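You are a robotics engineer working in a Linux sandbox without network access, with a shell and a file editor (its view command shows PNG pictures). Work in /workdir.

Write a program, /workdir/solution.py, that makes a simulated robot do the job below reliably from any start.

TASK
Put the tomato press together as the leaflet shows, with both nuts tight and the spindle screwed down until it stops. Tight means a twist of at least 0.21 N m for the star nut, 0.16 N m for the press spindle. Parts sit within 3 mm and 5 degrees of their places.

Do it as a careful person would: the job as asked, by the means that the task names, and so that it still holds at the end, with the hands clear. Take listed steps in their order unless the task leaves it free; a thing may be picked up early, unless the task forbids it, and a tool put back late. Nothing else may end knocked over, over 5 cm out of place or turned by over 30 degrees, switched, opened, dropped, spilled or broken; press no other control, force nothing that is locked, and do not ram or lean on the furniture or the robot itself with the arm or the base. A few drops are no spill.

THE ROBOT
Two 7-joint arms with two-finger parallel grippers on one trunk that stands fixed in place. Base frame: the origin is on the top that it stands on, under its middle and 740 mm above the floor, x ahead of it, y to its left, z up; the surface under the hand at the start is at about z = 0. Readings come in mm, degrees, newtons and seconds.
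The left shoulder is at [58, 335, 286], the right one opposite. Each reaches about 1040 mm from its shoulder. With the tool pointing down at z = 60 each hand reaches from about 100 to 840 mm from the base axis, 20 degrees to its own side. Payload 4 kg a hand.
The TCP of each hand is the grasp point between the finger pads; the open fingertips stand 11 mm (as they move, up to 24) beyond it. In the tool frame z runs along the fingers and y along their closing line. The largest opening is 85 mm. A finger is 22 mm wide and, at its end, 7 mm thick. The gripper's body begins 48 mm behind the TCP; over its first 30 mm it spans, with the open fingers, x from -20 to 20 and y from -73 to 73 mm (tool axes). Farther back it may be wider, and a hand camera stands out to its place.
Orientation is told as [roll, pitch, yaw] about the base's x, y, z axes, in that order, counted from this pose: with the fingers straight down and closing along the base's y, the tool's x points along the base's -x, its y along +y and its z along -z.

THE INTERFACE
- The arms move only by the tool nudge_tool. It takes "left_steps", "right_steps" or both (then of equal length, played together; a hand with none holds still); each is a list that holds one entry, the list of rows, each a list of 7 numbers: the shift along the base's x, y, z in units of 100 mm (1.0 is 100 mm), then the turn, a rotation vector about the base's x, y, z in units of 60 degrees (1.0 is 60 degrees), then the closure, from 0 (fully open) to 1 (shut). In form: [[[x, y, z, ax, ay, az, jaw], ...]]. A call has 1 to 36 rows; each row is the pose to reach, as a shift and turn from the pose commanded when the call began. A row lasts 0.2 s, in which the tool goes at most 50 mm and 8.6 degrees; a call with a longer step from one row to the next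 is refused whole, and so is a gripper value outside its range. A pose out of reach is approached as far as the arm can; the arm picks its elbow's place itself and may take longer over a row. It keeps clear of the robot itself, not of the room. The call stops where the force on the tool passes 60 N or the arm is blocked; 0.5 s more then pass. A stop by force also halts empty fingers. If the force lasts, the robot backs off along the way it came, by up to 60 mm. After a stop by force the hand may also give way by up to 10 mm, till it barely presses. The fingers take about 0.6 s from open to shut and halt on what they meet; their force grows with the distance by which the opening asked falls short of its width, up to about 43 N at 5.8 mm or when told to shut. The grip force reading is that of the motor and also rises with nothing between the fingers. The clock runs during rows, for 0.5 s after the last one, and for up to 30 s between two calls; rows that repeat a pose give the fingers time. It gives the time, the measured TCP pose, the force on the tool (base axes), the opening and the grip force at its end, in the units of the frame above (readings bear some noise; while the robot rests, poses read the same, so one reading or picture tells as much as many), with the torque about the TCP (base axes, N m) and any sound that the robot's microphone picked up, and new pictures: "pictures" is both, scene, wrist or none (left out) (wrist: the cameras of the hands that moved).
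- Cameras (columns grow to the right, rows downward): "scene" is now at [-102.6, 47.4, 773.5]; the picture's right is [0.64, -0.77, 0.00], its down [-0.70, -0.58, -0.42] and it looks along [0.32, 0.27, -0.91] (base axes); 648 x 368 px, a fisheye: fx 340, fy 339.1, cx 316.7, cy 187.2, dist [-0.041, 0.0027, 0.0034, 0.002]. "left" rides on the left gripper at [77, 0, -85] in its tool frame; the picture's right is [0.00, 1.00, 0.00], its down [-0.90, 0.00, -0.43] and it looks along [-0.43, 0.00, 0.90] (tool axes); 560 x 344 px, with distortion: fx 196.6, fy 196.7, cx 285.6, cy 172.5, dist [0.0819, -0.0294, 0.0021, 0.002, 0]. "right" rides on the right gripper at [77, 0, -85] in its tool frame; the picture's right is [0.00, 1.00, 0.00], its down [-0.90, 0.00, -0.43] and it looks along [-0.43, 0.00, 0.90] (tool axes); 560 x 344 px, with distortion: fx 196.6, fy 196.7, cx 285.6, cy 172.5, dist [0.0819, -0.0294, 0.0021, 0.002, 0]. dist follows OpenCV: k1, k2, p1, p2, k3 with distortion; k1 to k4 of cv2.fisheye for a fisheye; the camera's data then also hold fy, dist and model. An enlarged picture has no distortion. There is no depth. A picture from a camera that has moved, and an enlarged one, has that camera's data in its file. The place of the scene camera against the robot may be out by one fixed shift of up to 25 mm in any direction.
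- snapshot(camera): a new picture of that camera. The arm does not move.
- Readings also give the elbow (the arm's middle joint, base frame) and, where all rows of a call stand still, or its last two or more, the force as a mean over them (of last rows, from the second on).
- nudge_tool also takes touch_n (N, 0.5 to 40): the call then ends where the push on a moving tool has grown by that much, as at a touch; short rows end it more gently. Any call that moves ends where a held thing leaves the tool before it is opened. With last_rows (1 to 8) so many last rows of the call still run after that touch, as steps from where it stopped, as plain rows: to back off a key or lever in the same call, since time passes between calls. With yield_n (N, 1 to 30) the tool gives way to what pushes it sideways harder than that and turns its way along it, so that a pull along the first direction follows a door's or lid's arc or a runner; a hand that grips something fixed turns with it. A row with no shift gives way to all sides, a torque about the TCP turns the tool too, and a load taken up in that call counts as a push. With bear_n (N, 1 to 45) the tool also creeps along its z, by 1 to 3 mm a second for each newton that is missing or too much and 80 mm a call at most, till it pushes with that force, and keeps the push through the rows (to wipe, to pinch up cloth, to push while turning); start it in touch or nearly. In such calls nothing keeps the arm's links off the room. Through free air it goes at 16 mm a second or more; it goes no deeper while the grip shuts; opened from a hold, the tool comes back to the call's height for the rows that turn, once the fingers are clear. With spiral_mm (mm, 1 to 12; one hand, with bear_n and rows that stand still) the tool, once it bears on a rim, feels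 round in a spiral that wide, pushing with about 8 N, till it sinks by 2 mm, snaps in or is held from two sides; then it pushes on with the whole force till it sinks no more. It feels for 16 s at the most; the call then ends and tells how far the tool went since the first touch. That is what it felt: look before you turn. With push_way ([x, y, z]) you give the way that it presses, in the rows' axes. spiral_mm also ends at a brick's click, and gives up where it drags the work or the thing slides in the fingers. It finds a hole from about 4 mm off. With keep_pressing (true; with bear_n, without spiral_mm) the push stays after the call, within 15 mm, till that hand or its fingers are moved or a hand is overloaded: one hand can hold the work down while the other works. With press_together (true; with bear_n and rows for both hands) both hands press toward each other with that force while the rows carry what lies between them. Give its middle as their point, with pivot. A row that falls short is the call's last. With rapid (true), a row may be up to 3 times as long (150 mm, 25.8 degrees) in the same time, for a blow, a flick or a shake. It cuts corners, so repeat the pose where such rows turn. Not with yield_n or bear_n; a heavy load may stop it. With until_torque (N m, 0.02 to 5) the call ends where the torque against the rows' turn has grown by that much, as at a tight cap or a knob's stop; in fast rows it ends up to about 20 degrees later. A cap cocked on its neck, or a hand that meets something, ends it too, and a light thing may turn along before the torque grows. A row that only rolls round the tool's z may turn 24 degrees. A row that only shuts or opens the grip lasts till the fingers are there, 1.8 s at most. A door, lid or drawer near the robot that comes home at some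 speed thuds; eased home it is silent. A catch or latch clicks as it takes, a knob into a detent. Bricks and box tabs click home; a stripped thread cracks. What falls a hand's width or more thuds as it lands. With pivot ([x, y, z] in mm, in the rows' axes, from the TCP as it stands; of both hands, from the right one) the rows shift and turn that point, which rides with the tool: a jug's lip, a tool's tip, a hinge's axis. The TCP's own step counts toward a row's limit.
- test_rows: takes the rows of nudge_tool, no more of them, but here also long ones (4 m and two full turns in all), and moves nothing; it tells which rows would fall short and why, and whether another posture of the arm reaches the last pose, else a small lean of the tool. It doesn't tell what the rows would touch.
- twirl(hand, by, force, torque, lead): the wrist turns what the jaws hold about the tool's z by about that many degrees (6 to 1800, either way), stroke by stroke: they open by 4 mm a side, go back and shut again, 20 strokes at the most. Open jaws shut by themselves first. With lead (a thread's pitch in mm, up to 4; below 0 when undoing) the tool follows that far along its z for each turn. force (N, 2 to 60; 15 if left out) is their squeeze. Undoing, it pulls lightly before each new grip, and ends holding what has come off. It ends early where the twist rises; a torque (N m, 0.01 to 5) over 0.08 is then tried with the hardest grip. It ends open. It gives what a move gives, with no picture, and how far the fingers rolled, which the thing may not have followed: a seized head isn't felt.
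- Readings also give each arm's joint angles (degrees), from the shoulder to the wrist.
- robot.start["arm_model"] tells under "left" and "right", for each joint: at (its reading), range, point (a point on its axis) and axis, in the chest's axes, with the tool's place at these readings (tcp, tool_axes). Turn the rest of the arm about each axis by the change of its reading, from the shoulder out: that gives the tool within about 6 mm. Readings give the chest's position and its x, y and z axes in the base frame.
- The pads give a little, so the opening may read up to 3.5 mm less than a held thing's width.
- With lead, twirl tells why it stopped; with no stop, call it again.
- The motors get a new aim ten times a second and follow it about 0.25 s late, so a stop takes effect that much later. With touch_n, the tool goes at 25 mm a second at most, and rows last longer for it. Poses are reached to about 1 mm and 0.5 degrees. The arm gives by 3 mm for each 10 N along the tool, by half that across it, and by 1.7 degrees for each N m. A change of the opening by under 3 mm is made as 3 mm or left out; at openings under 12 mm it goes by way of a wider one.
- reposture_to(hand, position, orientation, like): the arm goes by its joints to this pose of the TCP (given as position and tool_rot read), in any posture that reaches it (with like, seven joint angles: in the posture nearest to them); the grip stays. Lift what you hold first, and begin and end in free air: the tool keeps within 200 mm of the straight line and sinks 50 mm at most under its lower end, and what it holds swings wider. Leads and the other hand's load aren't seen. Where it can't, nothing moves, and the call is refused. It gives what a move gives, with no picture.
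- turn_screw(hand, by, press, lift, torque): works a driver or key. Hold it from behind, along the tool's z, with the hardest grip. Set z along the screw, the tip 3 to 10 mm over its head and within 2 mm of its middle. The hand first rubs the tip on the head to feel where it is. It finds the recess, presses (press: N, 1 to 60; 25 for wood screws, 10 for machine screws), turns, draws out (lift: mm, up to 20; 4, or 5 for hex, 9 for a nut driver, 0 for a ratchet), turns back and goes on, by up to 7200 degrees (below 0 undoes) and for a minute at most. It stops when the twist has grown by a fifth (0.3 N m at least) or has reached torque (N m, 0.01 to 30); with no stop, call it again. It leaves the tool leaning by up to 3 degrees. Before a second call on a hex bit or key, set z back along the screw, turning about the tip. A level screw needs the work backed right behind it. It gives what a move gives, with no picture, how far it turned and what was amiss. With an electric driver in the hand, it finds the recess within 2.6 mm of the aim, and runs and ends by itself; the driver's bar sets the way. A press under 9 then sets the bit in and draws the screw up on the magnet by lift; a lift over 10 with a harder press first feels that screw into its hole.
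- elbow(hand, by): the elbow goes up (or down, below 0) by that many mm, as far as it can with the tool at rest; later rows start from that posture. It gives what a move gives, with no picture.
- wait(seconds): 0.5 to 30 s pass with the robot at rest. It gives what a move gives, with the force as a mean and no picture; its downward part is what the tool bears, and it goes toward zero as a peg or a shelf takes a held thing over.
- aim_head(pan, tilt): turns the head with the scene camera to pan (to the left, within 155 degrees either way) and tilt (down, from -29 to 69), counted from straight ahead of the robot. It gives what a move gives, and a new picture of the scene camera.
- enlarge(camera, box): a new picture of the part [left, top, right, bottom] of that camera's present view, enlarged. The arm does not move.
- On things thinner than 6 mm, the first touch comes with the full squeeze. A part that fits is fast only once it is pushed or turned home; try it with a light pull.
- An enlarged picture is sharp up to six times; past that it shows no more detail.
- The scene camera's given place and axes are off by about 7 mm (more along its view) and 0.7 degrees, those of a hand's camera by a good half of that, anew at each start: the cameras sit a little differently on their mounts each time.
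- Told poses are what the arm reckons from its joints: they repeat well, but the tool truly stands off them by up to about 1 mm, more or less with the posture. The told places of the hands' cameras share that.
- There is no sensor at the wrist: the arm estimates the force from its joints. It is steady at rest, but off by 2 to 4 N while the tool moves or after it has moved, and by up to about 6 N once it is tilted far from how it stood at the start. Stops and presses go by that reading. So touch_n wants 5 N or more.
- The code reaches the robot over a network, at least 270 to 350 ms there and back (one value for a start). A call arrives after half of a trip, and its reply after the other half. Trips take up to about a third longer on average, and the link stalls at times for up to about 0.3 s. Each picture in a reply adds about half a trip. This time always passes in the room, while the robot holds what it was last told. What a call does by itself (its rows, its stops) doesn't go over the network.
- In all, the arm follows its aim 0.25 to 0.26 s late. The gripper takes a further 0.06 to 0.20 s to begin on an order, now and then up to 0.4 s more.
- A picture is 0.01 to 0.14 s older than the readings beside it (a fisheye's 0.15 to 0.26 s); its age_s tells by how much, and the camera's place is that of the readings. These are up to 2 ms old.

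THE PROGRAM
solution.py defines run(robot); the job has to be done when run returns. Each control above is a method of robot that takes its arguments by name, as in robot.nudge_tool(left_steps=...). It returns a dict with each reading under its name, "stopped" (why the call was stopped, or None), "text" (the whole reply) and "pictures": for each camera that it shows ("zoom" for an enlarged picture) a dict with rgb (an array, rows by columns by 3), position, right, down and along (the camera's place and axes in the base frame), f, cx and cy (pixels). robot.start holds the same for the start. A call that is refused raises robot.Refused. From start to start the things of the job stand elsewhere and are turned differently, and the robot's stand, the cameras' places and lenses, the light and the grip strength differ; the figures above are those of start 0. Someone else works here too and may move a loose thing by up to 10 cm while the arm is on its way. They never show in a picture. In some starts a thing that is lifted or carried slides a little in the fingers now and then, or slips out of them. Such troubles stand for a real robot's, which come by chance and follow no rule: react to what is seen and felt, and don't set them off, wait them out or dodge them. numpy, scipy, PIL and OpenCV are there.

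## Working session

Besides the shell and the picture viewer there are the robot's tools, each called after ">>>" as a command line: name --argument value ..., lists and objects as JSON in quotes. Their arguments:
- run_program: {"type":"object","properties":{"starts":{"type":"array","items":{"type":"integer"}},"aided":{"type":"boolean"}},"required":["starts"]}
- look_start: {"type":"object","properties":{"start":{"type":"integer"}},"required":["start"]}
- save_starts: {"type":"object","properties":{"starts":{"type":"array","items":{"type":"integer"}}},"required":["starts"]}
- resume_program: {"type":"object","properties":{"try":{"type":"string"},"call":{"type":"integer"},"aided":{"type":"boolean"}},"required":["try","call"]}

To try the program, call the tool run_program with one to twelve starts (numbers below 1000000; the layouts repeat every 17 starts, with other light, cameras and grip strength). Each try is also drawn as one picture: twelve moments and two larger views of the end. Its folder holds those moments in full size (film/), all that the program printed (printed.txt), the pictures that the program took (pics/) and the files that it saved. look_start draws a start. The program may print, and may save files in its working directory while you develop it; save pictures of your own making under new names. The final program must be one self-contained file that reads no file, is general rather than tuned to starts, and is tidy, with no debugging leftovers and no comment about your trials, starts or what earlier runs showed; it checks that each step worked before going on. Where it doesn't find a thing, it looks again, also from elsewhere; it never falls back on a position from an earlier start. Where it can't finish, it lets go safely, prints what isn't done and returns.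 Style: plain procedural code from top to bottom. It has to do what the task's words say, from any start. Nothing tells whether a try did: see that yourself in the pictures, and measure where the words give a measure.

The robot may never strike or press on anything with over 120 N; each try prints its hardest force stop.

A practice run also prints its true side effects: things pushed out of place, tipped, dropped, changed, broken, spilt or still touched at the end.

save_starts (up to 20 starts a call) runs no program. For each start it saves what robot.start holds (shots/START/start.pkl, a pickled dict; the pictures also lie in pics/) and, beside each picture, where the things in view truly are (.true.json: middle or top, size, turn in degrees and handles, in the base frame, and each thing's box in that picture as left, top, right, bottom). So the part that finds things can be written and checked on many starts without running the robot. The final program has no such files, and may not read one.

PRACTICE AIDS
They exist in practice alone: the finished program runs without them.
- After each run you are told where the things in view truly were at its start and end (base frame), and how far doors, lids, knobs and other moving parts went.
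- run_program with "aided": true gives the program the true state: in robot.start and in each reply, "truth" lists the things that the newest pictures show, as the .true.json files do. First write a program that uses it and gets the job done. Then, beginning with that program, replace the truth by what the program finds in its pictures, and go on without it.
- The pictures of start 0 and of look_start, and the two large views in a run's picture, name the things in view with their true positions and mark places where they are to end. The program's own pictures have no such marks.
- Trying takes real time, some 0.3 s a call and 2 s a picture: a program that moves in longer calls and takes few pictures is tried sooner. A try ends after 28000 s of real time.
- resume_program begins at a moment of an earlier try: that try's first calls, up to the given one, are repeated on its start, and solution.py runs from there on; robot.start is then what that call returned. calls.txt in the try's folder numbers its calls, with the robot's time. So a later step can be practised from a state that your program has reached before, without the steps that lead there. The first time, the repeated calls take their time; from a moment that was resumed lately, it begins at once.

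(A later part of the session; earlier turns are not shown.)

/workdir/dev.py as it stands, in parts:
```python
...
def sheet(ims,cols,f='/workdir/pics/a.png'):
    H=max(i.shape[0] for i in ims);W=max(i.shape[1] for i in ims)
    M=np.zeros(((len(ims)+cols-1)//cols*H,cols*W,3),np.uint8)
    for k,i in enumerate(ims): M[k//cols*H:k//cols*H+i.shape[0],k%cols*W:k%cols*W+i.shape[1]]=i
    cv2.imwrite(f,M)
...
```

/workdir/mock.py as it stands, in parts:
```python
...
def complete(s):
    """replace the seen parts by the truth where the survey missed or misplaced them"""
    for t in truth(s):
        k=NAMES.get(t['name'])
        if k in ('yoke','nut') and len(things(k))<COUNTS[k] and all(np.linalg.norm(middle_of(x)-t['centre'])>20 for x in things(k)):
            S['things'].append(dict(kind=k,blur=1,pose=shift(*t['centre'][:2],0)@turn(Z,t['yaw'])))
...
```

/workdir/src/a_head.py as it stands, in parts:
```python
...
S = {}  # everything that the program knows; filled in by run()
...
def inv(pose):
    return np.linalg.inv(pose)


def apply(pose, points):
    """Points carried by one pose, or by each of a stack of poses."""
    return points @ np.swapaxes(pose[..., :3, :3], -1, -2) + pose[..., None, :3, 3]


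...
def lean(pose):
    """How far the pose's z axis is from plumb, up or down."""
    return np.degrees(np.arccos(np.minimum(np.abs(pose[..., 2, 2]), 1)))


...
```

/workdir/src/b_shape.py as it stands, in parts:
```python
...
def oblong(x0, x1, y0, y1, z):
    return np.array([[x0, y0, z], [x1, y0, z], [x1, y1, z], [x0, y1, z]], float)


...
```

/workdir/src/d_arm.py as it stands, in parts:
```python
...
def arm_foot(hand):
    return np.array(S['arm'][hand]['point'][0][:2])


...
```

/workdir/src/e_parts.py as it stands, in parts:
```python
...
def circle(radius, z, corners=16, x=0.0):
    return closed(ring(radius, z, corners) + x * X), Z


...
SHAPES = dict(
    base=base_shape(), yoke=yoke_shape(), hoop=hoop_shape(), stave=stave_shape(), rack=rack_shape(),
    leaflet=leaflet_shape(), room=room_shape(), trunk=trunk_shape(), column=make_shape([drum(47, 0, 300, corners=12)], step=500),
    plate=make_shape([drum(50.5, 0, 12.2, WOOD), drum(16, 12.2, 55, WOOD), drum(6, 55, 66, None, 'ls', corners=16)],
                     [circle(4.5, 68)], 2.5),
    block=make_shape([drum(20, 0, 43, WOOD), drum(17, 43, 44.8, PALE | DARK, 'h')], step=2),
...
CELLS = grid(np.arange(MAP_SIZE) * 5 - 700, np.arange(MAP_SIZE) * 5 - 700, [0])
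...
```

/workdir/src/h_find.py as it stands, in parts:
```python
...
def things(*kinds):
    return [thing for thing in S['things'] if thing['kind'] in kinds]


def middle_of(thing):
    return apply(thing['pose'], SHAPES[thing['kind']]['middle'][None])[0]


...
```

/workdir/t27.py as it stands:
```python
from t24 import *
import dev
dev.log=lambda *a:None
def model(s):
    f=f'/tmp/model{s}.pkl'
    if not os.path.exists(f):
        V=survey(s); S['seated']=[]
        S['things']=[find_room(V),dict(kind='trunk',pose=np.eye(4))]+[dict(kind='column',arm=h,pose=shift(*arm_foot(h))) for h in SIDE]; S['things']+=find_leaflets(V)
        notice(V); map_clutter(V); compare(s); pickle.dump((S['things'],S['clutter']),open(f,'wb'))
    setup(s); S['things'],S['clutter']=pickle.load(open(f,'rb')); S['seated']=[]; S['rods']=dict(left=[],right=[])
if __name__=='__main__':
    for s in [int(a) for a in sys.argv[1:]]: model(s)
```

```bash
cd /workdir && cat > t37.py <<'E'
from mock import *
def draw(s,size=560):
    model(s); complete(s); room=things('room')[0]['pose']; back=inv(room)
    sc=.42; im=np.full((int(850*sc),int(1600*sc),3),255,'u1')
    def px(p): q=apply(back,p); return np.c_[-q[:,1]+30,q[:,0]+20]*sc*[1,1]
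    c=CELLS[S['clutter'].ravel()<-8]
    for p in px(c).astype(int): cv2.circle(im,tuple(p.tolist()),1,(200,200,200),-1)
    for th in sorted(S['things'],key=lambda t:middle_of(t)[2]):
        if th['kind']=='room': continue
        col=dict(stave=(0,160,255),base=(0,0,200),yoke=(0,0,255),rack=(0,60,110),holder=(0,60,110),nut=(255,0,0),spindle=(255,0,255)).get(th['kind'],(90,90,90))
        if th['kind']=='stave' and lean(th['pose'])<45: col=(0,200,0)
        elif th['kind']=='stave' and middle_of(th)[2]>7: col=(200,120,0)
        for so in SHAPES[th['kind']]['solids']:
            cv2.polylines(im,[cv2.convexHull(px(apply(th['pose'],np.vstack([so['low'],so['high']]))).astype(np.int32))],True,col,1)
    cv2.polylines(im,[px(apply(room,oblong(0,814,-1900,0,0))).astype(np.int32)],True,(0,0,0),1)
    for r in (300,600,800): cv2.circle(im,tuple(px(np.r_[arm_foot('left'),0][None])[0].astype(int).tolist()),int(r*sc),(220,220,220),1)
    cv2.putText(im,str(s),(20,30),0,.8,(0,0,0),2)
    return im
sheet([draw(int(a)) for a in sys.argv[1:]],3)
E
python3 t37.py 0 1 2 3 4 5 6 7 8 && cp pics/a.png pics/b.png && python3 t37.py 9 10 11 12 13 14 15 16
```

```text
(no output)
```

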